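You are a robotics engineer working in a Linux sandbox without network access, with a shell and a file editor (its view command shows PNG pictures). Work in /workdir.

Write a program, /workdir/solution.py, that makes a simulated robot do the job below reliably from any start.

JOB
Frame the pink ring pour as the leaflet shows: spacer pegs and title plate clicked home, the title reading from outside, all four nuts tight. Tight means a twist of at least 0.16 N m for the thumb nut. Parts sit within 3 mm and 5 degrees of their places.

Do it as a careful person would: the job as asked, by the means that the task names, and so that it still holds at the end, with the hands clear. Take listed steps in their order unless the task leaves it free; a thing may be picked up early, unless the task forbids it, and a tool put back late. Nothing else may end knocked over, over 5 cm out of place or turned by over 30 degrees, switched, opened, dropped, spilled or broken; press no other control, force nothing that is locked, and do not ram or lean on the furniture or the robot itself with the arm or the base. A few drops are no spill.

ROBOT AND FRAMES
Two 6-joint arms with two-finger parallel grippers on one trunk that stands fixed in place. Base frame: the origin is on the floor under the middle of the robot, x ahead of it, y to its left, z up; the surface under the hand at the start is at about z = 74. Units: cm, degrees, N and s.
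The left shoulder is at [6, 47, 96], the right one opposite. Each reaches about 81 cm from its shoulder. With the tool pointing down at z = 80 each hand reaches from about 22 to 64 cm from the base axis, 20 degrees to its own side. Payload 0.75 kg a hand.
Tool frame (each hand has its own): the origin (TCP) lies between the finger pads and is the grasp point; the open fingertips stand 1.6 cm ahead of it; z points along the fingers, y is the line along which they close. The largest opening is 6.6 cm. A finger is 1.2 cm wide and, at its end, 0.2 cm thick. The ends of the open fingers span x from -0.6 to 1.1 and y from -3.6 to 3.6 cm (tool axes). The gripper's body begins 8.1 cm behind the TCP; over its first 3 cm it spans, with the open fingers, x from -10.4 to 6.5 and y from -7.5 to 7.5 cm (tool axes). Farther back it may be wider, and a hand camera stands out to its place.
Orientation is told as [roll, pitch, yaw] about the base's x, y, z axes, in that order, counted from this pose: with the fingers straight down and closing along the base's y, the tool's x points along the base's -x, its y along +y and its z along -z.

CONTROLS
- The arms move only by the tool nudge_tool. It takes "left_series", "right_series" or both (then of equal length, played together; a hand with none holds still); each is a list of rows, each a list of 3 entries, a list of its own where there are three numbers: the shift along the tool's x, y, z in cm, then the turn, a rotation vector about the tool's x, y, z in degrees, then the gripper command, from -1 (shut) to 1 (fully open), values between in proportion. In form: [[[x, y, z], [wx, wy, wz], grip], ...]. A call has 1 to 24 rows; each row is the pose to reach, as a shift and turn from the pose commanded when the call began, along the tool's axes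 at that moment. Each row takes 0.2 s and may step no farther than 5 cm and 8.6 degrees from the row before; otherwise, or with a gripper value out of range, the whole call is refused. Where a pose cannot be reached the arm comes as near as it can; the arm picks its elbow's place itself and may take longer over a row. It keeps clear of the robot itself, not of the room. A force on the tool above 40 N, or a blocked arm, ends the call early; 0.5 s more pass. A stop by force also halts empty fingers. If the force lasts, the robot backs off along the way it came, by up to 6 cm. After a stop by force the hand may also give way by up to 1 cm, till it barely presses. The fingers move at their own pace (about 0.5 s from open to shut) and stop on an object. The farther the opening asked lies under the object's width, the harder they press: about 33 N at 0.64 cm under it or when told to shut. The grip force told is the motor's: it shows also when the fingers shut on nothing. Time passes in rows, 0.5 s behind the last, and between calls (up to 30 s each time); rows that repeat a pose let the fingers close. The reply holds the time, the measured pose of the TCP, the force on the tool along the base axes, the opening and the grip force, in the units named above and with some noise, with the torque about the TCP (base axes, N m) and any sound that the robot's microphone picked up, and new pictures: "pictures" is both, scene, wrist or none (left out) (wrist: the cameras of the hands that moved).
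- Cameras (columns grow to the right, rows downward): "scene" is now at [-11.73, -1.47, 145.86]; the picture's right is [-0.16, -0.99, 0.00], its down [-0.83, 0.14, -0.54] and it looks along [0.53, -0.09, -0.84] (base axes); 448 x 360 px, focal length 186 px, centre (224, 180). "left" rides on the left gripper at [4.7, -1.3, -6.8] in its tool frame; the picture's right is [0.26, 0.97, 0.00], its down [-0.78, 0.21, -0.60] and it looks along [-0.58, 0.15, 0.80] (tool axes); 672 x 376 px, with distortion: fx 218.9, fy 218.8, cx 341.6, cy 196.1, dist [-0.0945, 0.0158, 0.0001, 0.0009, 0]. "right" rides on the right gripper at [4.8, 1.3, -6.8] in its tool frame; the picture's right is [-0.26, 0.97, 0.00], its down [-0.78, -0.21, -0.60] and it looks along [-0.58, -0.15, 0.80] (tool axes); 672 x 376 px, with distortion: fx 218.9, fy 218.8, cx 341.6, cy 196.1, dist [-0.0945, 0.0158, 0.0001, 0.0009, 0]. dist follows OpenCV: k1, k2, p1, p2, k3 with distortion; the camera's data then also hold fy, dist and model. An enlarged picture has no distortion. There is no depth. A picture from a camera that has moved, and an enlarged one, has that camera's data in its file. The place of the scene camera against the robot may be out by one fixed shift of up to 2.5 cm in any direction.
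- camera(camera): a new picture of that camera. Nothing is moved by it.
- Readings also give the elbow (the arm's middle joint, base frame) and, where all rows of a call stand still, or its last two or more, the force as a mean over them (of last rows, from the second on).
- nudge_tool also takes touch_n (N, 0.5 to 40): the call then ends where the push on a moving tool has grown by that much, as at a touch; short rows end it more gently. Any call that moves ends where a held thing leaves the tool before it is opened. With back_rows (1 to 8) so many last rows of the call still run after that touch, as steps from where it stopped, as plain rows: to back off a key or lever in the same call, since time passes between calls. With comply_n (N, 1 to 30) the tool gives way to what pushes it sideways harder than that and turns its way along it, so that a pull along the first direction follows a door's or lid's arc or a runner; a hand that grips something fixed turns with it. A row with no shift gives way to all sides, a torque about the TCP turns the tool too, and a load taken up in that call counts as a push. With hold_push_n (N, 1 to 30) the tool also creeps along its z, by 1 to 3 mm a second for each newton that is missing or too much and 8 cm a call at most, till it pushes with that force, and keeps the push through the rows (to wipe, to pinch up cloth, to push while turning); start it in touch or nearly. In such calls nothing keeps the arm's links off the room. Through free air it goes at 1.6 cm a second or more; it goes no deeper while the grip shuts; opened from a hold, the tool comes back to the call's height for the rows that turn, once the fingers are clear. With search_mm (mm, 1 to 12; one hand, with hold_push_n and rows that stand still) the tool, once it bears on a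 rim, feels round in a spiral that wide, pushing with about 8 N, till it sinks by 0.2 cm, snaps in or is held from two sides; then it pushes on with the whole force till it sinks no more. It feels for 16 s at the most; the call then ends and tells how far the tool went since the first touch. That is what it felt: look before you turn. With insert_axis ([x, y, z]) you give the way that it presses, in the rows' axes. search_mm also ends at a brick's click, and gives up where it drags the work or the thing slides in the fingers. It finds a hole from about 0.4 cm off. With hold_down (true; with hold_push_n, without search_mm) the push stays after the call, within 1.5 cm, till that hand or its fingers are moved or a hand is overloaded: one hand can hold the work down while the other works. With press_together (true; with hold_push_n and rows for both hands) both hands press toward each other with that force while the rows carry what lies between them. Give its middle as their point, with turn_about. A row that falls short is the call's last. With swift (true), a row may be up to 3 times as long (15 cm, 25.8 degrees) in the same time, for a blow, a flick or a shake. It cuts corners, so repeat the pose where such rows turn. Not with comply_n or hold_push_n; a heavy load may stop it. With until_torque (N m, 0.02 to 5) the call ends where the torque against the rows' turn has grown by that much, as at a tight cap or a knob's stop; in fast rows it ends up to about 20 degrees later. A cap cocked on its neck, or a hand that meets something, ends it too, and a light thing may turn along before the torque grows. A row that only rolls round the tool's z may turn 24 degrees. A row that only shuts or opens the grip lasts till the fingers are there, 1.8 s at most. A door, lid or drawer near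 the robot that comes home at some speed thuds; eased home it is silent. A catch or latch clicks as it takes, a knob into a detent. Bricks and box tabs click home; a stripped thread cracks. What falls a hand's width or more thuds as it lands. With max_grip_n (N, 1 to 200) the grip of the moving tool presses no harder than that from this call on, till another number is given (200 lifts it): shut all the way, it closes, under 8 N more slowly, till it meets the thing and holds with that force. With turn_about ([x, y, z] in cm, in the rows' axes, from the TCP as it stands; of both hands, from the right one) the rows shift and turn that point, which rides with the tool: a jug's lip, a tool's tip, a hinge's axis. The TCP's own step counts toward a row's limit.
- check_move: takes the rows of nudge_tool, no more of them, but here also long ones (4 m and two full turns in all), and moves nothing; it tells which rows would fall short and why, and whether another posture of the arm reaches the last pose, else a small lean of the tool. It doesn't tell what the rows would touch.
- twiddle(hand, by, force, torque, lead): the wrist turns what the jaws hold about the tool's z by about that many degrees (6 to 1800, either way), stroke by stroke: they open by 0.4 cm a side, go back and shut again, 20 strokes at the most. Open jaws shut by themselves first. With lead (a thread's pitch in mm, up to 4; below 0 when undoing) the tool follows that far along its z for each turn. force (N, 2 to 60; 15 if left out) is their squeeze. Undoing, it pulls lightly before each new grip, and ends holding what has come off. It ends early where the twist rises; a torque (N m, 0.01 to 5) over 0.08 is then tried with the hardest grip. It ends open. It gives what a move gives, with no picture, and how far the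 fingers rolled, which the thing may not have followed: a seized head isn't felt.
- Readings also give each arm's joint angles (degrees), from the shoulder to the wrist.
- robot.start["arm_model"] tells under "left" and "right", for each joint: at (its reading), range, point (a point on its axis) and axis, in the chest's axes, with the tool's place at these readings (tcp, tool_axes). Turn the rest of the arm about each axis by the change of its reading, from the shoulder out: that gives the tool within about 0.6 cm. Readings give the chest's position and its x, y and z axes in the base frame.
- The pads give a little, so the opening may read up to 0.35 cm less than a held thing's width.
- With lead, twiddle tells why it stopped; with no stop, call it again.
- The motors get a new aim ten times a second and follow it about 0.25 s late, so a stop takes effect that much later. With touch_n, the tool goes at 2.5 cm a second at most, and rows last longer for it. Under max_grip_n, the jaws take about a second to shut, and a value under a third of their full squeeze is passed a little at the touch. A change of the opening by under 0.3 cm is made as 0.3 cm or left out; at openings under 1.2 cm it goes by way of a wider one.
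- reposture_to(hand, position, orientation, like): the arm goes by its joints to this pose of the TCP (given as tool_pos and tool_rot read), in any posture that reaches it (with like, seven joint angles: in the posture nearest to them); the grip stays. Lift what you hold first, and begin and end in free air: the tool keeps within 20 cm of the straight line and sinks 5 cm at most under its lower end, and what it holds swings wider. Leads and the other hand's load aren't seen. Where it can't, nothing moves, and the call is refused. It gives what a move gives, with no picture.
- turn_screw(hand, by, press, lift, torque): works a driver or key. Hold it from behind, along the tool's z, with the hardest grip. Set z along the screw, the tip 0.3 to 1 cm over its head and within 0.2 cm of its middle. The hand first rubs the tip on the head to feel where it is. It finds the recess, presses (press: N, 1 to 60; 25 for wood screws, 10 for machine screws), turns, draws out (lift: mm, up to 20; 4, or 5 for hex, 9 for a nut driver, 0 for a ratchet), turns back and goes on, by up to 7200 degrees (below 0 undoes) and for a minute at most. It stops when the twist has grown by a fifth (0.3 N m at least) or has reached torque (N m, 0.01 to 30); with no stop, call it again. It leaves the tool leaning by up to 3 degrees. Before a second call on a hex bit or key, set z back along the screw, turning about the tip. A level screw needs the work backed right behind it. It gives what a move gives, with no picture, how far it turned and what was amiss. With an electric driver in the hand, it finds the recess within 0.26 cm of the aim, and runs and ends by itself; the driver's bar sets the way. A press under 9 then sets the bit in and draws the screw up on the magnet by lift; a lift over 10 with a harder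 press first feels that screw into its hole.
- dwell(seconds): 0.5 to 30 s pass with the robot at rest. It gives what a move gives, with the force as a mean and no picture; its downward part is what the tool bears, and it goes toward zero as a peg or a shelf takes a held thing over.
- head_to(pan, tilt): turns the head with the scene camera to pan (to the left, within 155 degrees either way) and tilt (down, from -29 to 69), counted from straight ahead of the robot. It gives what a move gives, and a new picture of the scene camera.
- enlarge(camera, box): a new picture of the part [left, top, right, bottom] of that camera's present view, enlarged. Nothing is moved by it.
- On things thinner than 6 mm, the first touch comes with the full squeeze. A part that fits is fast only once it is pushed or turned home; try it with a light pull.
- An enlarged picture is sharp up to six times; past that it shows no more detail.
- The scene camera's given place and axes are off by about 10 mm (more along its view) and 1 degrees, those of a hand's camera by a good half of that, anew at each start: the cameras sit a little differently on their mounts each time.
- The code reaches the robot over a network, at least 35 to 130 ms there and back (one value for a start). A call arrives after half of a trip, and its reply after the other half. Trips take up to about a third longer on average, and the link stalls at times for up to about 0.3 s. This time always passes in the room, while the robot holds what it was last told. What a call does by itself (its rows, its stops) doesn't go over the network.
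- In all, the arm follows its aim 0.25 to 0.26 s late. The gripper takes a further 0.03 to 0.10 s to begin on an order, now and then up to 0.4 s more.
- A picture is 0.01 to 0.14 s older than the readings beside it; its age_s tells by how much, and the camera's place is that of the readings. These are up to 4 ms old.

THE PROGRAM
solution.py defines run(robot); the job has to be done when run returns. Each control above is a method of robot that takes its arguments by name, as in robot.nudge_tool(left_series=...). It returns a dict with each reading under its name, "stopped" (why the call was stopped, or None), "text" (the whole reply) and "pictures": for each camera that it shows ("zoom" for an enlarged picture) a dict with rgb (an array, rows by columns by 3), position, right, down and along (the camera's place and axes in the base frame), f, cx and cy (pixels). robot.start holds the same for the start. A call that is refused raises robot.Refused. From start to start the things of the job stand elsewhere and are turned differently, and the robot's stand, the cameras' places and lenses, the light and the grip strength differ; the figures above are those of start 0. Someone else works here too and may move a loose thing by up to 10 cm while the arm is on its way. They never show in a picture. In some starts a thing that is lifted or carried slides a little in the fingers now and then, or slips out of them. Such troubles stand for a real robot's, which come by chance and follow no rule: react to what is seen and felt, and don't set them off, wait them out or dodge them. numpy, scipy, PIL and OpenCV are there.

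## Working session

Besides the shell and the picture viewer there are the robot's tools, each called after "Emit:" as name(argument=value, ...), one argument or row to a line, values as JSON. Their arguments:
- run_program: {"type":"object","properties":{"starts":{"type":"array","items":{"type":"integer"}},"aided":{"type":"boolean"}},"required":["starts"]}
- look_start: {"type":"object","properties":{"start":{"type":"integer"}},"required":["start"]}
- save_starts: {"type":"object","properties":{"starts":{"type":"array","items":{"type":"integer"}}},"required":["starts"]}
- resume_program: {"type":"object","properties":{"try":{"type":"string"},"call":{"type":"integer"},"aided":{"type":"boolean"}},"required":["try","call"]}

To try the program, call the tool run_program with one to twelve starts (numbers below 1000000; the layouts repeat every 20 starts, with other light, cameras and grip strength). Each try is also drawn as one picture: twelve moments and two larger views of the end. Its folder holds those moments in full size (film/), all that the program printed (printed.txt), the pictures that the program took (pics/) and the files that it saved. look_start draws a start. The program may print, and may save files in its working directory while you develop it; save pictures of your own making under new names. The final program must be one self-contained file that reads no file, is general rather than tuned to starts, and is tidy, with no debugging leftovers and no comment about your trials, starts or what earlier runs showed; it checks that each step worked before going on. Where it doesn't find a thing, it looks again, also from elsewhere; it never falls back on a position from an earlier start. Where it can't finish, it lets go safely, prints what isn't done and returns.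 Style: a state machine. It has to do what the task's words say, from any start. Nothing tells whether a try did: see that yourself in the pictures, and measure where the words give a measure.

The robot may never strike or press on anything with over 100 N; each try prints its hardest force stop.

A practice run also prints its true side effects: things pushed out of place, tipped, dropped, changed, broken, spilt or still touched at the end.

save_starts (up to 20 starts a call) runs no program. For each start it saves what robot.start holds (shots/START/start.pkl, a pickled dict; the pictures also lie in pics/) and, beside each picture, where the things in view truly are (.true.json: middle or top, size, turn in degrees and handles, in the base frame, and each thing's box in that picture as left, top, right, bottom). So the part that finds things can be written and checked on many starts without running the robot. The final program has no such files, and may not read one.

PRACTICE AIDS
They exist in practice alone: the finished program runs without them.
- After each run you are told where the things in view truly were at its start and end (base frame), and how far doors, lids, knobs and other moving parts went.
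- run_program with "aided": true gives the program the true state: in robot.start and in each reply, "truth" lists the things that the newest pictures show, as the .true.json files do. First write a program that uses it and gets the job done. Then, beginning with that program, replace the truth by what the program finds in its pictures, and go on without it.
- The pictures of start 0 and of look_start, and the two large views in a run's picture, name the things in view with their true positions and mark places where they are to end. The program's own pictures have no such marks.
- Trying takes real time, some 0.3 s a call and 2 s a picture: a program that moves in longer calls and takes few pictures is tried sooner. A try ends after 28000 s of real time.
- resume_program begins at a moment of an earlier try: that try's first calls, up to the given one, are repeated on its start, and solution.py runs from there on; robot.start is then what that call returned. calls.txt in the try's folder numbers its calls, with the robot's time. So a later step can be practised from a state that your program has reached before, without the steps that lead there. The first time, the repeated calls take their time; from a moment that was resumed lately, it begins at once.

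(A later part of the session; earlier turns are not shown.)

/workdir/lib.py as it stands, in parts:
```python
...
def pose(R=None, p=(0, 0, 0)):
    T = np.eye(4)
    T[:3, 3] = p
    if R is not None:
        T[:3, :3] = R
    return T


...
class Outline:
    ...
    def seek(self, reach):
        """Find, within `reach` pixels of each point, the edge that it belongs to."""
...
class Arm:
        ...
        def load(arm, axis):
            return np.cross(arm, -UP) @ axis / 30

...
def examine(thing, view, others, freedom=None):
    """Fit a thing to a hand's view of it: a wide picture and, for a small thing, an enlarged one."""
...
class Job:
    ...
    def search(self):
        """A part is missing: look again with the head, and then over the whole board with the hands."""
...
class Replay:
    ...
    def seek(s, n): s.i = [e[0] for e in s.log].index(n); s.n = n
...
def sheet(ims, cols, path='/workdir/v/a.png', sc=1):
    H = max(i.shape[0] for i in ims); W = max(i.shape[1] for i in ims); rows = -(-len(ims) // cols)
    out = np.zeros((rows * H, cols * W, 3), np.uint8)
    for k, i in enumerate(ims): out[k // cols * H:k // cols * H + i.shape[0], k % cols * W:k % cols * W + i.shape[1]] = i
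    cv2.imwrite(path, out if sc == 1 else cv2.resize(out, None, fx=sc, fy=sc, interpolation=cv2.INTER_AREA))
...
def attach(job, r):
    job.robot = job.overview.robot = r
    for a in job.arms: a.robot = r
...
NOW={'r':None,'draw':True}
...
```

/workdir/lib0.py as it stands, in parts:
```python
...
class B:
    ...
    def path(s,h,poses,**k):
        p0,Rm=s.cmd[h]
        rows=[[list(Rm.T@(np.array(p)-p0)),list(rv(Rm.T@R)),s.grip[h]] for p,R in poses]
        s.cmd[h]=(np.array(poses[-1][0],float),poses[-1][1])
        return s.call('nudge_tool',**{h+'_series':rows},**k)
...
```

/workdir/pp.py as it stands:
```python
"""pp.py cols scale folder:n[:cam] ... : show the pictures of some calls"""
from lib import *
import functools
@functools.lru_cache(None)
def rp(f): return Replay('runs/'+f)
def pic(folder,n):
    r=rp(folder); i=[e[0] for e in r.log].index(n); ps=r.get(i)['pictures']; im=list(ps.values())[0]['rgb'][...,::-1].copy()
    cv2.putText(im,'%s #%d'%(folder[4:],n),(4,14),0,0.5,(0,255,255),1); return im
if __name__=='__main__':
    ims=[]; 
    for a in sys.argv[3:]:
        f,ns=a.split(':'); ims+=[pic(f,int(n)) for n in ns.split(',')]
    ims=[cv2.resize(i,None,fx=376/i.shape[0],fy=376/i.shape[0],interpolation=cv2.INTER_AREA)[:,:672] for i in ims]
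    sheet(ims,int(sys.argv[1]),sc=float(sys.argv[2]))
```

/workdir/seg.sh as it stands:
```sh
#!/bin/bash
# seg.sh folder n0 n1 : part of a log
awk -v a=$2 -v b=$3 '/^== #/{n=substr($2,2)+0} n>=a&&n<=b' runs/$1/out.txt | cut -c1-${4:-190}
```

View /workdir/v/a.png

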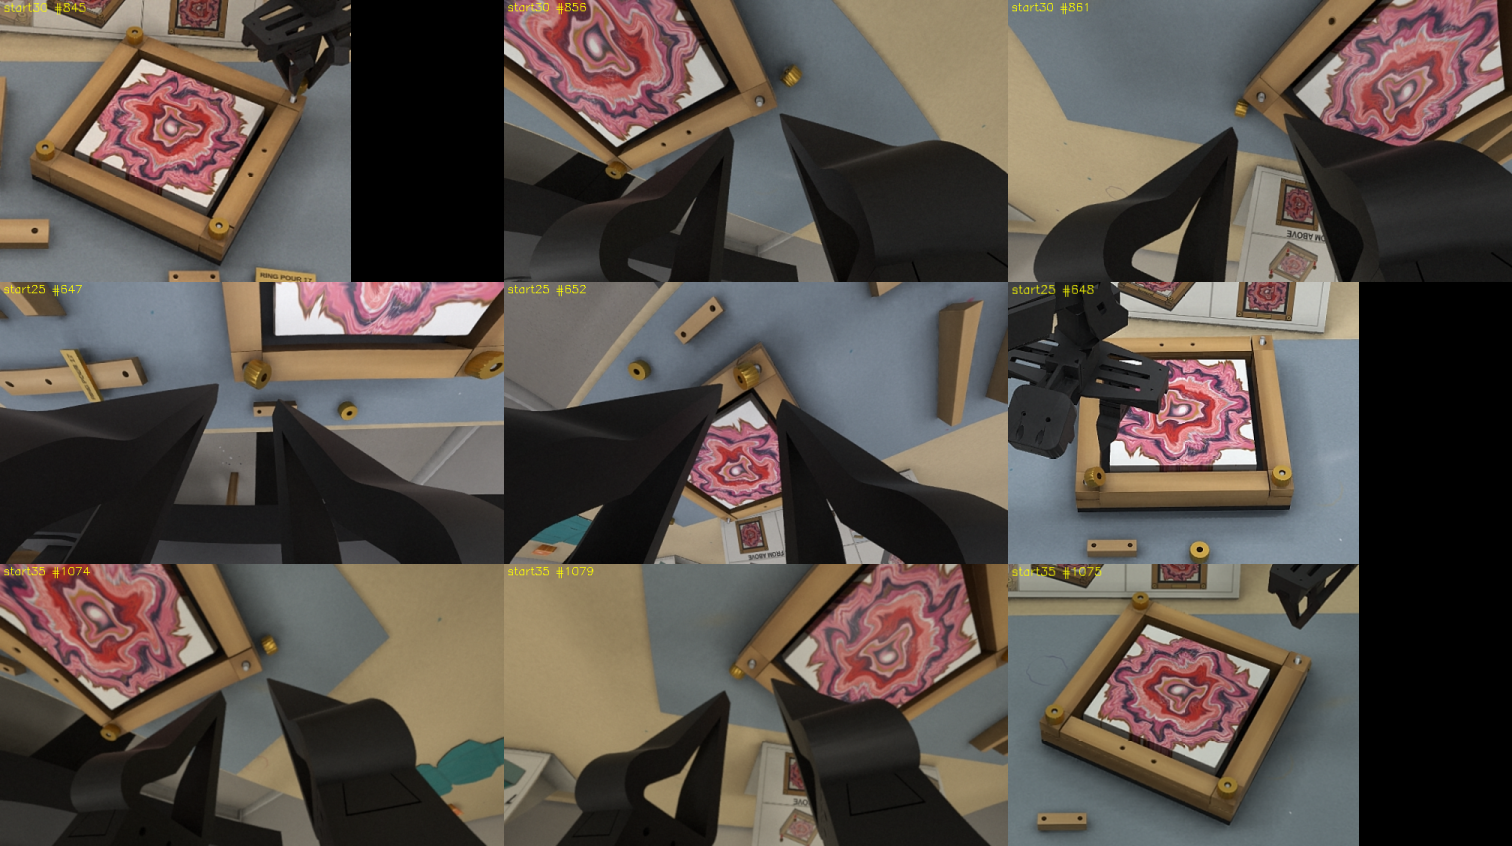

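```bash
cd /workdir; cat > st1.py <<'EOF'
import re,glob,sys
for f in sorted(glob.glob('runs/%s_start*/out.txt'%sys.argv[1])):
    L=open(f).read().split('\n')
    for i,l in enumerate(L):
        if 'h 0.45 ->' in l:
            held=[x for x in L[i-6:i] if 'held' in x][-1]; lu=L[i-1]; loc=[x for x in L[i-8:i] if 'locate' in x][-1]
            m=[x for x in L[i:i+12] if 'measured' in x][0]
            print(f[9:16],l.split()[1],'h',l.split()[5],'Fz',l.split()[-1][:-1],'| held',re.findall(r'-?\d+\.\d*',held)[:3],'dz',re.findall(r'-?\d+\.\d*',loc.split(' d ')[1])[:3],'| lu',lu.split()[1],re.search(r'miss (\[.*?\])',lu).group(1),'|',m[m.index('nut')+4:][:22])
EOF
python3 st1.py 035; grep -c "feel_down" runs/035*/out.txt | tr '\n' ' '; for d in runs/035*; do grep "^== " $d/out.txt | awk '{if($4=="insert"&&p=="insert")printf "%s ",$2; p=$4}'; echo $d; done
```

```text
start20 #564 h 0.54 Fz 6.5 | held ['-0.08', '-0.04', '0.75'] dz ['0.02', '0.', '0.01'] | lu 1.19 [ 0.03 -0.03 -0.17] | [-0.08 -0.07  0.59 -0.
start20 #679 h 1.03 Fz 8.4 | held ['-0.08', '-0.03', '0.74'] dz ['-0.04', '-0.03', '-0.02'] | lu 1.44 [-0.03  0.    0.06] | [-0.    0.12  0.46  0.
start20 #767 h 0.51 Fz 1.1 | held ['-0.08', '-0.03', '0.83'] dz ['-0.01', '0.04', '0.03'] | lu 1.42 [ 0.03 -0.01  0.07] | [ 0.05 -0.04  0.4   2.
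start20 #907 h 0.82 Fz 4.5 | held ['0.', '-0.02', '0.7'] dz ['-0.03', '-0.09', '-0.'] | lu 1.23 [-0.04 -0.08 -0.18] | [-0.04  0.05  0.43  0.
start21 #599 h 0.58 Fz 6.4 | held ['-0.24', '0.03', '0.63'] dz ['-0.07', '-0.01', '-0.05'] | lu 1.02 [-0.   -0.01 -0.25] | [-0.09  0.01  0.65 -1.
start21 #725 h 0.52 Fz 7.6 | held ['-0.35', '0.', '0.85'] dz ['-0.05', '-0.06', '0.07'] | lu 1.10 [-0.02 -0.03 -0.37] | [-0.04 -0.06  0.54 -3.
start21 #872 h 0.50 Fz 3.5 | held ['-0.1', '-0.', '0.67'] dz ['0.09', '0.05', '0.08'] | lu 1.46 [0.02 0.03 0.12] | [ 0.02 -0.07  0.57 -0.
start21 #1029 h 0.52 Fz 3.6 | held ['0.07', '-0.', '0.73'] dz ['0.04', '0.06', '0.04'] | lu 1.37 [-0.02 -0.03  0.11] | [0.06 0.   0.4  1.23 8
start24 #582 h 0.59 Fz 8.1 | held ['-0.07', '0.01', '0.6'] dz ['0.02', '0.08', '0.05'] | lu 1.38 [ 0.03  0.   -0.05] | [ 0.03 -0.05  0.5  -0.
start24 #711 h 0.49 Fz  | held ['-0.37', '0.02', '0.87'] dz ['-0.01', '-0.01', '0.02'] | lu 1.19 [ 0.09  0.07 -0.24] | [ 0.01 -0.05  0.38 -2.
start24 #799 h 0.58 Fz 1.1 | held ['-0.05', '0.', '0.88'] dz ['-0.05', '-0.01', '0.05'] | lu 1.34 [ 0.02  0.01 -0.1 ] | [ 0.03 -0.07  0.51  1.
start24 #1008 h 0.41 Fz 3.6 | held ['-0.18', '0.', '0.58'] dz ['-0.03', '0.1', '0.08'] | lu 1.08 [-0.04 -0.03 -0.21] | [-0.11 -0.06  0.51  1.
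start25 #530 h 0.53 Fz 3.7 | held ['-0.07', '0.01', '0.62'] dz ['-0.01', '0.09', '0.08'] | lu 1.37 [-0.02 -0.01  0.04] | [-0.04 -0.02  0.59  0.
start25 #642 h 0.94 Fz 6.2 | held ['0.02', '-0.01', '0.62'] dz ['0.04', '-0.01', '0.09'] | lu 1.27 [ 0.   -0.02 -0.22] | None fast False
start25 #745 h 0.61 Fz 6.2 | held ['-0.05', '0.', '0.72'] dz ['-0.03', '-0.05', '0.02'] | lu 1.33 [ 0.02 -0.02  0.16] | [ 0.03 -0.04  0.53 -0.
start25 #925 h 0.58 Fz 3.9 | held ['-0.03', '0.', '0.61'] dz ['0.06', '-0.05', '0.01'] | lu 1.09 [ 0.02 -0.05 -0.18] | [ 0.03  0.01  0.56 -1.
start29 #607 h 0.51 Fz 6.1 | held ['-0.08', '0.', '0.68'] dz ['-0.01', '0.1', '0.01'] | lu 1.45 [ 0.01  0.05 -0.02] | [-0.06 -0.04  0.54 -0.
start29 #733 h 0.50 Fz  | held ['-0.04', '-0.', '0.82'] dz ['-0.07', '0.01', '-0.01'] | lu 1.34 [ 0.04  0.02 -0.04] | [-0.05 -0.05  0.33  0.
start29 #829 h 0.48 Fz 3.6 | held ['-0.2', '0.01', '0.87'] dz ['0.06', '0.08', '0.'] | lu 1.35 [ 0.05 -0.02  0.01] | [-0.15  0.05  0.36  2.
start29 #966 h 0.80 Fz 4.7 | held ['0.01', '0.', '0.38'] dz ['0.03', '0.05', '0.07'] | lu 1.14 [-0.02  0.04 -0.15] | [-0.03  0.02  0.46  0.
start30 #476 h 0.56 Fz 10.9 | held ['0.06', '0.05', '0.69'] dz ['0.07', '0.14', '0.06'] | lu 1.25 [-0.    0.01 -0.29] | [-0.08 -0.08  0.64  0.
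start30 #586 h 0.61 Fz 2.7 | held ['-0.', '0.04', '0.54'] dz ['0.08', '-0.01', '0.15'] | lu 1.19 [ 0.01 -0.03 -0.07] | [ 0.09  0.11  0.46 -0.
start30 #698 h 0.64 Fz 5.5 | held ['0.07', '0.05', '0.73'] dz ['-0.03', '-0.03', '0.1'] | lu 1.37 [0.04 0.03 0.13] | [0.08 0.11 0.38 0.08 0
start30 #851 h 0.85 Fz 6.5 | held ['-0.06', '0.04', '0.69'] dz ['0.04', '-0.02', '-0.02'] | lu 1.36 [-0.02  0.04 -0.01] | None fast False
start34 #541 h 0.58 Fz 9.4 | held ['0.01', '-0.', '0.84'] dz ['0.04', '0.13', '0.02'] | lu 1.03 [ 0.02 -0.06 -0.32] | [ 0.    0.09  0.16  4.
start34 #565 h 0.31 Fz 8.1 | held ['-0.11', '-0.01', '0.9'] dz ['-0.03', '-0.13', '0.1'] | lu 1.30 [ 0.01  0.01 -0.35] | [-0.05 -0.08  0.56 -0.
start34 #723 h 0.60 Fz 5.8 | held ['0.01', '-0.02', '0.67'] dz ['-0.05', '-0.03', '-0.04'] | lu 1.28 [-0.05  0.02 -0.2 ] | [-0.    0.08  0.38 -0.
start34 #808 h 0.66 Fz 6.6 | held ['-0.23', '0.01', '0.74'] dz ['0.02', '0.06', '-0.'] | lu 1.37 [-0.   -0.    0.02] | [-0.02 -0.06  0.43  0.
start34 #1043 h 0.59 Fz 4.1 | held ['-0.06', '-0.', '0.62'] dz ['0.08', '-0.05', '0.04'] | lu 1.12 [-0.03  0.04 -0.35] | [-0.02  0.04  0.57 -0.
start35 #521 h 0.89 Fz 7.4 | held ['-0.02', '-0.08', '0.8'] dz ['0.', '-0.02', '0.05'] | lu 1.18 [ 0.02  0.04 -0.15] | [-0.04 -0.03  0.54 -2.
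start35 #792 h 0.40 Fz 4.5 | held ['-0.07', '-0.08', '0.69'] dz ['-0.01', '0.04', '0.11'] | lu 1.34 [ 0.03 -0.04 -0.2 ] | [-0.06 -0.04  0.45  1.
start35 #974 h 0.41 Fz 3.7 | held ['-0.25', '-0.04', '0.73'] dz ['0.04', '0.09', '0.05'] | lu 1.31 [ 0.01 -0.05 -0.03] | [ 0.04  0.01  0.49 -1.
start35 #1069 h 0.79 Fz 6.2 | held ['0.04', '-0.07', '0.76'] dz ['-0.02', '-0.09', '0.06'] | lu 1.03 [ 0.19  0.04 -0.33] | None fast False
start37 #564 h 0.61 Fz 9.1 | held ['0.02', '0.01', '0.77'] dz ['-0.03', '0.04', '-0.02'] | lu 1.35 [-0.02 -0.02 -0.11] | [-0.06 -0.03  0.54 -0.
start37 #689 h 0.51 Fz 6.5 | held ['0.02', '0.01', '0.75'] dz ['-0.06', '0.02', '0.01'] | lu 1.34 [-0.03  0.01  0.09] | [-0.04  0.04  0.49 -0.
start37 #774 h 0.52 Fz 6.7 | held ['-0.04', '0.02', '0.74'] dz ['0.02', '0.02', '0.06'] | lu 1.44 [ 0.02 -0.03  0.06] | [-0.11  0.03  0.52  0.
start37 #921 h 0.43 Fz 4.4 | held ['0.08', '0.01', '0.63'] dz ['-0.03', '0.03', '0.08'] | lu 1.39 [-0.02  0.02  0.04] | [ 0.03 -0.15  0.13 -0.
runs/035_start20/out.txt:8 runs/035_start21/out.txt:8 runs/035_start22/out.txt:8 runs/035_start24/out.txt:8 runs/035_start25/out.txt:8 runs/035_start26/out.txt:6 runs/035_start29/out.txt:8 runs/035_start30/out.txt:8 runs/035_start34/out.txt:10 runs/035_start35/out.txt:8 runs/035_start37/out.txt:8 runs/035_start38/out.txt:0 runs/035_start20
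runs/035_start21
runs/035_start22
runs/035_start24
runs/035_start25
runs/035_start26
runs/035_start29
runs/035_start30
#500 runs/035_start34
runs/035_start35
runs/035_start37
#1046 #1064 #1130 #1182 runs/035_start38
```

```bash
cd /workdir; for d in runs/035_start*; do echo "$d $(grep -h "rub #.* r 0.[3-9]\|feel_down" $d/out.txt | awk '/rub/{printf "%s ",$4} /feel/{printf "[%s>%s] ",$4,$6}')"; done | cut -c1-420; ./seg.sh 035_start34 480 570 | grep -v "roll #\|watch"
```

```text
runs/035_start20 0.35 0.35 0.35 [3.10>2.86] [0.15>-0.10] 0.35 0.35 0.35 [3.10>2.87] 0.50 0.50 [0.15>0.09] 0.35 0.35 0.35 [1.67>1.44] [0.15>-0.14] 0.35 0.35 0.35 [1.67>1.54] [0.15>0.04] 
runs/035_start21 0.35 0.35 [3.10>3.00] 0.50 [0.15>0.02] 0.35 0.35 0.35 [3.10>2.91] [0.15>-0.07] 0.35 0.35 0.35 [1.67>1.51] [0.15>0.03] 0.35 0.35 0.35 [1.67>1.51] [0.15>0.03] 
runs/035_start22 0.35 0.35 0.35 [3.10>2.89] [0.15>-0.04] 0.35 0.50 0.35 [3.10>2.82] [0.15>0.09] 0.35 0.35 0.35 [1.67>1.42] [0.15>-0.23] 0.35 0.35 0.35 [1.67>1.55] [0.15>0.00] 
runs/035_start24 0.35 0.35 0.35 [3.10>2.90] [0.15>-0.07] 0.35 0.35 0.50 0.35 [3.10>2.78] [0.15>-0.06] 0.35 0.35 0.35 [1.67>1.57] 0.50 [0.15>-0.02] 0.35 0.35 [1.67>1.46] [0.15>0.07] 
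runs/035_start25 0.35 0.35 0.50 [3.10>2.81] [0.15>-0.02] 0.35 0.50 0.35 [3.10>3.08] [0.15>0.01] 0.35 0.35 0.35 [1.67>1.48] 0.50 [0.15>-0.15] 0.35 0.35 0.35 [1.67>1.37] [0.15>-0.08] 
runs/035_start26 0.35 0.35 0.35 [3.10>2.87] [0.15>0.15] 0.35 0.35 0.35 [3.10>2.90] [0.15>0.15] 0.35 0.35 [1.67>1.50] [0.15>0.09] 
runs/035_start29 0.35 0.35 0.35 [3.10>2.83] 0.50 [0.15>0.13] 0.35 0.35 [3.10>3.06] 0.50 0.65 [0.15>0.06] 0.35 0.50 0.35 [1.67>1.53] [0.15>-0.07] 0.35 0.50 0.35 0.35 [1.67>1.49] [0.15>0.02] 
runs/035_start30 0.35 0.35 0.35 0.35 [3.10>2.65] [0.15>0.02] 0.35 0.35 0.35 [3.10>2.72] [0.15>0.14] 0.35 0.35 0.35 0.35 [1.67>1.35] [0.15>0.10] 0.35 0.35 [1.67>1.48] 0.50 [0.15>0.07] 
runs/035_start34 0.35 0.35 [3.10>2.68] 0.50 [0.15>0.08] 0.35 0.35 0.35 [3.10>2.97] [0.15>-0.02] 0.35 0.50 0.35 [1.67>1.57] 0.50 [0.15>0.07] 0.35 0.35 [1.67>1.63] 0.50 0.65 [0.15>0.69] 0.35 0.35 0.35 0.35 [1.67>1.38] [0.15>0.12] 
runs/035_start35 0.35 0.35 0.35 [3.10>2.89] 0.50 [0.15>-0.12] 0.35 0.35 0.35 [3.10>3.09] 0.50 [0.15>-0.01] 0.35 0.35 [1.67>1.61] 0.50 [0.15>-0.08] 0.35 0.35 0.35 [1.67>1.45] [0.15>-0.10] 
runs/035_start37 0.35 0.35 0.35 [3.10>3.00] [0.15>-0.07] 0.35 0.35 [3.10>2.97] [0.15>-0.00] 0.35 0.35 [1.67>1.59] [0.15>0.06] 0.35 0.35 [1.67>1.50] [0.15>-0.08] 
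runs/035_start38 
== #481 732s insert
  locate #484 [ 46.48  -4.16  75.65 178.43   0.03] d [-0.   -0.01 -0.04  0.03  0.01  0.21]
  held #484 True [ -2.29  -0.01   3.34  -0.26 179.51   0.3 ] w 2.32
    bring #485 h 3.21 -> 2.97 F [-7.5 -5.9  0.4]
  lineup 2.23 #492 tip [ 43.69 -13.93  79.65] miss [ 0.   -0.03 -0.2 ] rot [-0.04  0.43 -0.08] F [-0.7 -1.  -1. ] w 2.32
    rub #493 r 0.35 tip [ 43.61 -13.97  79.32] F [-1.2 -1.9  1. ]
    rub #494 r 0.35 tip [ 43.59 -13.93  79.05] F [3.2 0.4 7.8]
    feel_down #494 until 1.67 -> 1.63 F [3.2 0.4 7.8]
    rub #499 r 0.50 tip [ 43.69 -13.92  78.16] F [-3.8 -1.5 13.4]
    rub #500 r 0.65 tip [ 43.75 -13.89  78.11] F [-2.  -1.6 18. ]
    feel_down #500 until 0.15 -> 0.69 F [-2.  -1.6 18. ]
== #500 771s insert
  locate #503 [ 46.5   -4.19  75.69 178.33   0.01] d [-0.05  0.04 -0.   -0.    0.01  0.21]
  held #503 True [ -2.34  -0.03   3.24  -0.36 175.85   0.67] w 2.32
    bring #504 h 2.96 -> 2.72 F [-5.3 -4.8  0.6]
  lineup 2.72 #504 tip [ 43.69 -13.9   80.23] miss [-0.06  0.01 -0.25] rot [-0.35 -0.01 -0.04] F [-5.3 -4.8  0.6] w 2.32
    rub #505 r 0.35 tip [ 43.91 -14.07  80.01] F [-1.7 -2.2 -0.2]
    rub #506 r 0.35 tip [ 43.8  -13.98  79.72] F [-0.8 -0.5  2.5]
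    rub #507 r 0.35 tip [ 43.76 -13.94  79.26] F [0.6 0.  0.8]
    rub #508 r 0.35 tip [ 43.65 -14.04  78.9 ] F [-4.4 -3.1  1.2]
    feel_down #508 until 1.67 -> 1.38 F [-4.4 -3.1  1.2]
    feel_down #512 until 0.15 -> 0.12 F [0.3 1.5 1. ]
== #514 805s verify
  locate #516 [ 46.51  -4.2   75.67 178.35   0.04] d [-0.04  0.05 -0.03 -0.03  0.02  0.16]
  measured #516 upper rail [ 0.07  0.07 -0.02 -0.08  0.66] fast False
== #516 805s choose
  plan 1.1s back [ 46.47  -4.16  75.7  178.19   0.  ] seat 11 stay True
== #516 805s take
  examine thumb nut #519 q 0.89 [ 53.97 -35.76  75.04  -1.12   1.45] (was [ 52.94 -34.93  75.8   -0.47   0.  ]) 0.1s
  examine thumb nut #522 q 0.92 [ 53.95 -35.74  75.09  -1.06   1.55] (was [ 53.97 -35.76  75.04  -1.12   1.45]) 0.1s
  grasp right #528 tip [ 53.97 -36.08  74.33] miss [ 0.09 -0.12  0.01] rot [-0.57  0.   -0.1 ] F [-0.7  0.5  0.1] w 1.88
== #529 824s insert
  locate #533 [ 46.42  -4.28  75.71 178.19   0.25] d [ 0.04  0.13  0.02 -0.09  0.23  0.05]
  held #533 True [   0.01   -0.      0.84 -109.43  142.88    1.68] w 1.85
    bring #534 h 2.09 -> 2.24 F [ 4.7  6.5 -2.8]
  lineup 1.03 #540 tip [ 36.14 -13.97  79.93] miss [ 0.02 -0.06 -0.32] rot [ 0.34  0.12 -0.13] F [-3.2 -4.7  0.7] w 1.85
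    bring #541 h 0.45 -> 0.58 F [-3.2 -2.   9.4]
== #544 847s verify
  locate #546 [ 46.42  -4.27  75.62 178.32   0.13] d [ 0.06  0.13 -0.08  0.01  0.13  0.19]
  examine thumb nut #547 q 0.67 [  36.32  -13.87   79.76 -177.52   16.38] (was [ 36.33 -13.78  79.6  178.32   0.13]) 0.1s
  measured #547 thumb nut [ 0.    0.09  0.16  4.16 16.4 ] fast False
== #547 847s take
  examine thumb nut #551 q 0.99 [  36.37  -13.7    80.22 -177.53    1.17] (was [  36.32  -13.87   79.76 -177.52   16.38]) 0.2s
  grasp right #557 tip [ 36.32 -13.98  79.44] miss [-0.02 -0.04  0.09] rot [-0.32  0.19  0.14] F [-0.5  0.7  3.5] w 1.76
== #558 865s insert
  locate #562 [ 46.68  -4.23  75.79 179.04   0.31] d [-0.03 -0.13  0.1   0.31 -0.02  0.59]
  held #562 True [ -0.11  -0.01   0.9  142.57 109.54   0.27] w 1.75
    bring #563 h 1.65 -> 1.33 F [-4.8 -4.7 -0.9]
  lineup 1.30 #564 tip [ 36.46 -14.08  80.45] miss [ 0.01  0.01 -0.35] rot [-0.26 -0.13 -0.1 ] F [-2.9 -2.9 -1.5] w 1.75
    bring #565 h 0.45 -> 0.31 F [-3.  -3.6  8.1]
== #568 882s verify
  locate #570 [ 46.62  -4.43  75.62 179.15   0.12] d [ 0.06  0.14 -0.07 -0.01  0.12  0.13]
  examine thumb nut #571 q 0.91 [ 36.72 -14.    80.16 179.02   1.58] (was [ 36.67 -14.08  79.6  179.15   0.12]) 0.1s
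  measured #571 thumb nut [-0.05 -0.08  0.56 -0.13  1.56] fast False
```

```bash
cd /workdir; for d in runs/035_start*; do awk -v d=$d '/examine/{e=$0} /is not where it was seen/{print substr(d,10),e}' $d/out.txt | cut -c1-170; done; python3 pp.py 3 0.75 035_start20:114,115 035_start21:116 035_start22:177 035_start26:184 035_start30:87 035_start24:300 035_start29:341 035_start34:275 2>&1 | tail -3
```

```text
start20   examine spacer peg #116 q 0.29 [37.   21.58 76.76 -0.22 11.78] (was [38.44 22.98 76.05 -0.64  0.  ]) 0.2s
start20   examine drilled rail #305 q 0.58 [ 47.58 -50.82  74.52  -8.61   3.18] (was [ 48.13 -50.78  74.51  -9.51   3.02]) 0.1s
start21   examine spacer peg #117 q 0.17 [27.27 49.8  76.28  1.12 21.01] (was [27.66 48.28 76.2   0.66  0.  ]) 0.2s
start22   examine spacer peg #179 q 0.50 [34.48 21.27 76.3  -7.65 38.86] (was [34.33 21.44 76.16 -0.68  0.  ]) 0.2s
start24   examine title plate #301 q 0.36 [35.71 -8.45 75.13 58.67 22.12] (was [35.33 -8.54 75.79 55.29  0.  ]) 0.1s
start26   examine spacer peg #189 q 0.50 [38.16 20.33 76.39 10.42 59.  ] (was [38.44 20.2  76.16  5.94 33.24]) 0.2s
start29   examine title plate #342 q 0.41 [ 36.33   7.18  75.26 -92.83  53.8 ] (was [36.25  7.52 75.82 88.95  0.  ]) 0.1s
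start30   examine spacer peg #94 q 0.38 [34.03 10.04 75.91  5.7  17.26] (was [33.23  9.91 75.93  5.95 33.07]) 0.2s
start34   examine title plate #276 q 0.24 [ 33.51   2.4   74.88 -19.19  60.38] (was [ 33.05   2.84  75.7  166.19   0.  ]) 0.1s
start38   examine spacer peg #1009 q 0.52 [38.92 48.02 75.12  6.81 40.91] (was [39.02 47.95 76.15 -0.14  0.  ]) 0.2s
    r=rp(folder); i=[e[0] for e in r.log].index(n); ps=r.get(i)['pictures']; im=list(ps.values())[0]['rgb'][...,::-1].copy()
                                                                                ~~~~~~~~~~~~~~~~~^^^
IndexError: list index out of range
```

```bash
cd /workdir; python3 - <<'EOF'
from pp import *
ims=[]
for s,n in ((20,116),(21,117),(22,179),(24,301),(26,189),(29,342),(30,94),(34,276),(38,1009),(20,305),(38,134),(34,547)):
    im=cv2.imread('runs/035_start%d/f_%04d_ex0.jpg'%(s,n)); im=cv2.resize(im,None,fx=300/im.shape[0],fy=300/im.shape[0])[:,:400]; cv2.putText(im,'%d #%d'%(s,n),(4,14),0,0.5,(0,255,255),1); ims.append(im)
sheet(ims,4)
EOF
```

```text
(no output)
```

View /workdir/v/a.png

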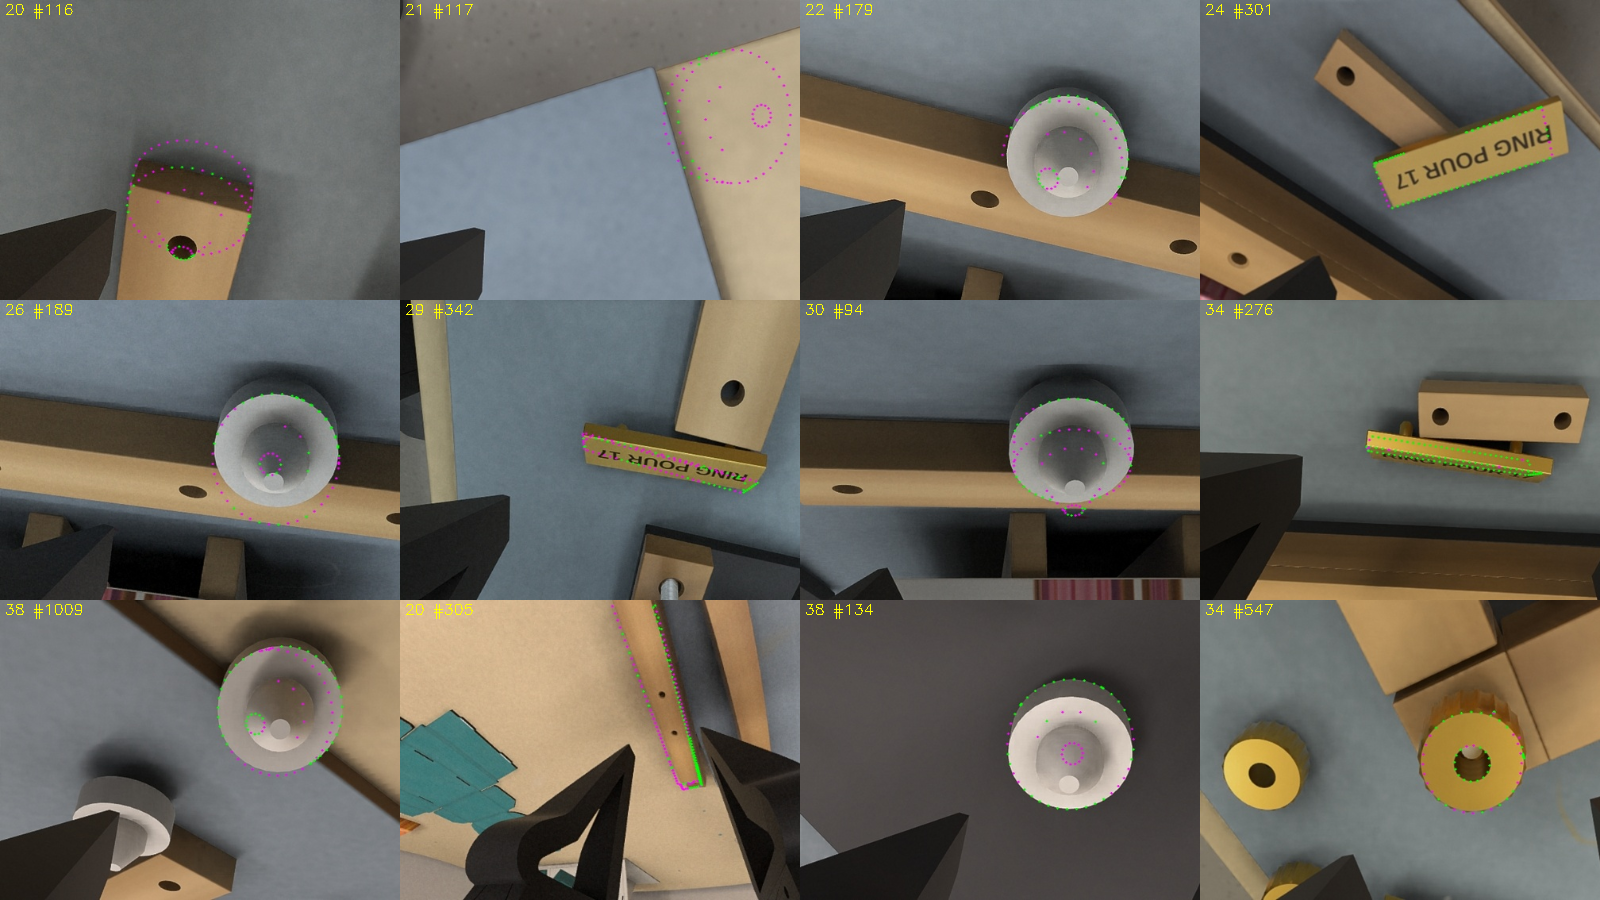

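```bash
cd /workdir; cp lib.py lib35.py; cat > col.py <<'EOF'
"""Replay the states of a run, and keep the inputs of examine."""
import lib, io, contextlib, copy
from lib import *
from an12 import at
NOW['draw']=False; lib.checkpoint=lambda *a:None
cases=[]; ex=lib.examine
def spy(thing,view,others,freedom=None):
    fit=ex(thing,view,others,freedom); r=NOW['r']
    vs=[]
    for v in view:
        d={k:x for k,x in v.__dict__.items() if k not in('rgb','smooth')}; d['file']=FILES[id(v.rgb)]; vs.append(d)
    cases.append(dict(folder=r.folder,n=r.n,state=STATE[0],kind=thing.kind.name,pose=thing.pose.copy(),view=vs,others=list(others),freedom=freedom,q=fit.quality,got=fit.pose)); return fit
lib.examine=spy; FILES={}; STATE=['']; KEEP=[]
get=Replay.get
def get2(s,i):
    e=get(s,i)
    for c,p in e['pictures'].items(): FILES[id(p['rgb'])]='%s/pics/%03d_%s.png'%(s.folder,s.num.get(s.log[i][0],0),c); KEEP.append(p['rgb'])
    return e
Replay.get=get2
for folder in sys.argv[2:]:
    for f in sorted(glob.glob('runs/%s/ck_*.pkl'%folder)):
        state=os.path.basename(f)[8:-4]
        if state not in('take','relay','make_room','verify','take_painting'): continue
        if '38' in folder and int(os.path.basename(f)[3:7]) not in range(0,200) and int(os.path.basename(f)[3:7])<990: continue
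        n,t,job=pickle.load(open(f,'rb')); r=Replay('runs/'+folder); attach(job,r); r.seek(n); NOW['r']=r; STATE[0]=state; KEEP.clear()
        with contextlib.redirect_stdout(io.StringIO()):
            try: getattr(job,state)()
            except (Setback,SystemExit) as e: pass
    print(folder,len(cases),flush=True)
pickle.dump(cases,open(sys.argv[1],'wb'))
EOF
(python3 col.py v/ex1.pkl 035_start2{0,1,2,4,5,6} > v/c1.txt 2>&1 &); time python3 col.py v/ex2.pkl 035_start29 035_start3{0,4,5,7,8}; cat v/c1.txt
```

```text
035_start29 39
035_start30 73
035_start34 108
035_start35 138
035_start37 174
035_start38 204
035_start20 38
035_start21 79
035_start22 103
035_start24 143
real	2m31.726s
user	2m28.867s
sys	0m1.439s
```

```bash
cd /workdir; ./seg.sh 035_start22 296 400 | grep -v "roll #\|watch" | cut -c1-260 | head -60; ./seg.sh 035_start25 370 392; ./seg.sh 035_start21 120 140;  ./seg.sh 035_start21 182 195
```

```text
== #304 505s verify
  locate #306 [46.68 -6.52 75.75 -0.55  0.21] d [-0.02  0.04 -0.   -0.19  0.09  0.15]
  measured #306 drilled rail [ 0.05 -0.02 -0.06 -0.56  1.02] fast False
== #306 505s choose
  plan 1.0s back [ 47.72  -8.99  75.76 -90.63   0.  ] seat 6 stay False
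== #306 505s make_room
  survey 1.7s lower rail [ 48.7 -22.4  -0.6]; upper rail [ 48.5 -39.3  -0.6]; upper rail [ 48.6 -28.1  -0.6]; upper rail [ 36.4  14.7 -90.8]; thumb nut [ 29.6 -19.9  -0.7]; thumb nut [ 29.8 
  best_spot 1.6s upper rail 0.50 [50.21 29.13 74.66 -0.67  0.  ]
  examine upper rail #313 q 0.64 [ 36.39  15.05  74.73 -90.42   0.1 ] (was [ 36.37  14.75  74.71 -90.81  11.06]) 0.1s
make_room: the fingers missed the upper rail
== #320 529s recover
== #323 534s survey
  survey 1.9s lower rail [ 48.7 -22.4  -0.6]; upper rail [ 48.5 -39.3  -0.6]; upper rail [ 48.6 -28.1  -0.6]; upper rail [ 36.4  14.8 -90.8]; thumb nut [ 44.9 -44.9  -0.7]; thumb nut [ 29.4 
== #328 537s choose
  plan 1.0s back [ 47.72  -8.98  75.76 -90.63   0.  ] seat 6 stay False
== #328 537s make_room
  survey 1.8s lower rail [ 48.7 -22.4  -0.6]; upper rail [ 48.5 -39.3  -0.6]; upper rail [ 48.6 -28.   -0.6]; upper rail [ 36.3  14.8 -90.8]; thumb nut [ 29.6 -19.9  -0.7]; thumb nut [ 31.5 
  best_spot 1.7s upper rail 0.80 [47.81 29.16 74.66 -0.67  0.  ]
  examine upper rail #334 q 0.69 [ 36.95  12.58  74.68 -89.85  10.29] (was [ 36.32  14.77  74.71 -90.77  10.2 ]) 0.1s
make_room: the fingers missed the upper rail
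== #340 557s recover
== #343 562s survey
  survey 1.8s lower rail [ 48.7 -22.4  -0.6]; upper rail [ 48.5 -39.3  -0.6]; upper rail [ 48.6 -28.1  -0.6]; upper rail [ 36.4  14.8 -90.8]; thumb nut [ 44.7 -44.9  -0.7]; thumb nut [ 29.6 
== #348 566s choose
  plan 1.0s back [ 47.72  -8.99  75.76 -90.63   0.  ] seat 6 stay False
== #348 566s make_room
  survey 1.9s lower rail [ 48.7 -22.4  -0.6]; upper rail [ 48.5 -39.3  -0.6]; upper rail [ 48.6 -28.1  -0.6]; upper rail [ 36.3  14.7 -90.9]; thumb nut [ 44.7 -44.7  -0.7]; thumb nut [ 29.6 
  best_spot 1.8s upper rail 1.57 [50.21 29.13 74.66 -0.67  0.  ]
  examine upper rail #354 q 0.61 [ 36.44  15.61  74.75 -90.57   0.19] (was [ 36.34  14.75  74.71 -90.86  10.62]) 0.1s
make_room: the fingers missed the upper rail
== #361 588s recover
== #364 593s survey
  survey 1.9s lower rail [ 48.7 -22.4  -0.6]; upper rail [ 48.5 -39.3  -0.6]; upper rail [ 48.6 -28.1  -0.6]; thumb nut [ 29.6 -19.9  -0.7]; thumb nut [ 44.7 -44.7  -0.7]; thumb nut [ 31.3 -
== #369 598s choose
  plan 1.1s back [ 47.72  -8.99  75.76 -90.63   0.  ] seat 6 stay False
== #369 598s make_room
  survey 1.8s lower rail [ 48.7 -22.4  -0.6]; upper rail [ 48.5 -39.3  -0.6]; upper rail [ 48.6 -28.1  -0.6]; upper rail [ 36.5  14.8 -90.7]; thumb nut [ 44.7 -44.7  -0.7]; thumb nut [ 29.6 
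  best_spot 2.4s upper rail 3.66 [50.21 29.13 74.66 -0.67  0.  ]
  examine upper rail #376 q 0.78 [ 37.31  13.7   74.72 -90.7   13.05] (was [ 36.51  14.77  74.7  -90.69  13.06]) 0.1s
make_room: the fingers missed the upper rail
== #382 622s recover
== #385 626s survey
  survey 1.9s lower rail [ 48.7 -22.4  -0.6]; upper rail [ 48.5 -39.3  -0.6]; upper rail [ 48.6 -28.1  -0.6]; upper rail [ 36.3  14.7 -90.9]; thumb nut [ 44.7 -44.7  -0.7]; thumb nut [ 29.6 
== #390 631s choose
  plan 1.0s back [ 47.72  -8.98  75.76 -90.63   0.  ] seat 6 stay False
== #390 631s make_room
  survey 1.8s lower rail [ 48.7 -22.4  -0.6]; upper rail [ 48.5 -39.3  -0.6]; upper rail [ 48.6 -28.   -0.6]; upper rail [ 36.4  14.8 -90.8]; thumb nut [ 44.7 -44.7  -0.7]; thumb nut [ 29.4 
== #394 631s turn_frame
  grip 0.1s right [-9.8  -6.    1.75] n 23/33
  locate #397 [46.65 -6.53 75.74 -0.95  0.22] d [-0.02  0.02 -0.02  0.14 -0.17 -0.02]
  grasp right #404 tip [ 36.76 -12.32  77.4 ] miss [ 0.01  0.05 -0.04] rot [-0.39  0.13  0.18] F [-3.  -4.   1.3] w 2.36
    lead #407 True want [47.55 -5.79 75.76 -0.87  0.  ] w 2.36 F [-7.8 -8.9  2.1]
    lead #409 True want [48.41 -5.04 75.76 -8.67  0.  ] w 2.36 F [-3.9 -6.   0.4]
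    lead #411 True want [ 48.41  -5.04  75.76 -24.28   0.  ] w 2.40 F [-4.2 -7.8  0.8]
    lead #413 True want [ 48.41  -5.04  75.76 -39.89   0.  ] w 2.44 F [-4.2 -7.3  1.8]
    lead #415 True want [ 48.41  -5.04  75.76 -55.51   0.  ] w 2.44 F [-4.2 -8.1  1.4]
    lead #417 True want [ 48.41  -5.04  75.76 -71.12   0.  ] w 2.44 F [ -6.2 -10.2   0.8]
    lead #419 True want [ 48.41  -5.04  75.76 -75.02   0.  ] w 2.44 F [-6.9 -8.6  0.6]
== #370 577s choose
  plan 1.6s back [ 50.54   1.13  75.76 -89.92   0.  ] seat 7 stay True
== #370 577s take
  examine upper rail #372 q 0.99 [ 54.14 -29.05  74.59  -0.34   0.14] (was [ 54.08 -29.03  74.6   -0.45   0.46]) 0.0s
take: the fingers missed the upper rail
== #378 590s recover
== #381 595s survey
  watch #383 True [ 50.52   1.08  75.76 -90.13   0.  ] 0.0s
  survey 1.7s upper rail [ 56.5 -23.1  -0. ]; upper rail [ 54.1 -17.8  -0.4]; thumb nut [ 61.2 -32.4  -0.5]; thumb nut [35.8 17.8 -0.5]; thumb nut [36.1 -4.6 -0.5]; thumb nut [ 35.2 -11.2  -
== #386 598s choose
  plan 1.6s back [ 50.52   1.08  75.76 -90.13   0.  ] seat 7 stay True
== #386 598s take
  examine upper rail #388 q 0.98 [ 56.42 -23.1   74.62   0.04   0.32] (was [ 56.5  -23.11  74.6   -0.02   0.48]) 0.0s
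  grasp right #393 tip [ 53.97 -23.1   76.48] miss [ 0.06 -0.    0.1 ] rot [-0.39 -0.09 -0.18] F [-5.  -1.9  1.2] w 2.31
== #120 191s survey
  watch #122 True [44.98 10.76 75.8   0.79  0.  ] 0.0s
  survey 1.9s picture [47.6 34.3  0.8]; upper rail [ 47.3 -22.    0.7]; upper rail [ 47.2 -10.9   0.7]; drilled rail [ 47.2 -16.4   0.7]; lower rail [47.1 -5.3  0.4]; spacer peg [32.5 27.7  
== #125 193s choose
  plan 0.4s back [44.98 10.76 75.8   0.79  0.  ] seat 1 stay True
== #125 193s take
  examine spacer peg #128 q 0.64 [34.48 45.41 76.13  2.09 27.95] (was [34.9  45.34 76.2   0.66  0.  ]) 0.2s
  examine spacer peg #132 q 0.60 [34.42 45.31 76.34  2.16 14.79] (was [34.48 45.41 76.13  2.09 27.95]) 0.2s
  examine spacer peg #135 q 0.68 [34.31 45.32 76.46  3.79 19.61] (was [34.42 45.31 76.34  2.16 14.79]) 0.2s
take: the fingers missed the spacer peg
== #182 277s choose
  plan 0.3s back [44.91 10.8  75.8   0.98  0.  ] seat 0 stay True
== #182 277s take
  examine spacer peg #186 q 0.98 [31.94 27.61 76.07 -4.79 32.96] (was [32.5  27.71 76.2   0.66  0.  ]) 0.2s
    #187 292s nudge_tool: left hand out of reach, approached as far as the arm can: row 18 (row 18: the arm would meet the robot's body; short by 0.6 cm and 0.0 degrees)
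take: the left arm was stopped: out of reach
== #187 292s recover
== #191 297s survey
  watch #193 True [44.93 10.8  75.8   0.95  0.  ] 0.0s
  survey 2.3s picture [47.6 34.3  0.7]; upper rail [ 47.3 -22.    0.7]; upper rail [ 47.2 -11.    0.7]; drilled rail [ 47.2 -16.4   0.7]; lower rail [47.1 -5.3  0.4]; spacer peg [32.5 27.7  
```

```bash
cd /workdir && ls && wc -l src/*.py && cat x1.py mk.sh && ls -la v/ex*.pkl
```

```text
__pycache__
an1.py
an10.py
an11.py
an12.py
an13.py
an14.py
an15.py
an16.py
an17.py
an18.py
an19.py
an2.py
an3.py
an4.py
an5.py
an6.py
an7.py
an8.py
an9.py
base0.py
cal.pkl
col.py
kin0.py
lib.py
lib0.py
lib35.py
mk.sh
mont.py
pics
pp.py
runs
sb.sh
seg.sh
sh.py
shots
solution.py
src
src_v1
src_v2
src_v3
st1.py
start0
sysid.pkl
t1.py
t10.py
t11.py
t2.py
t20.py
t21.py
t3.py
t4.py
t5.py
t6.py
t7.py
t8.py
t9.py
tab.py
tab2.py
twin.py
v
vis0.py
x1.py
   121 src/a_geometry.py
   296 src/b_vision.py
   330 src/c_arm.py
   124 src/d_shapes.py
   184 src/dev.py
   107 src/e_survey.py
   138 src/f_finding.py
   153 src/g_bench.py
   261 src/h_hands.py
   120 src/i_turning.py
   257 src/j_fitting.py
   256 src/k_job.py
  2347 total
def main(r): go(r, stop=lambda job, name: job.setbacks > 6 or r.t > 2000)
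#!/bin/bash
# mk.sh [experiment.py] : build solution.py (dev) and lib.py
cd /workdir
cat src/[a-z]_*.py src/dev.py > lib.py
if [ -n "$1" ]; then (echo "import sys; sys.path.insert(0,'/workdir')"; echo "from lib import *"; cat $1; echo "def run(robot): harness(robot, main)") > solution.py; fi
python3 -c "import lib"
-rw-r--r-- 1 agent agent 2336665 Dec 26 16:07 v/ex1.pkl
-rw-r--r-- 1 agent agent 2488443 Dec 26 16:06 v/ex2.pkl
```

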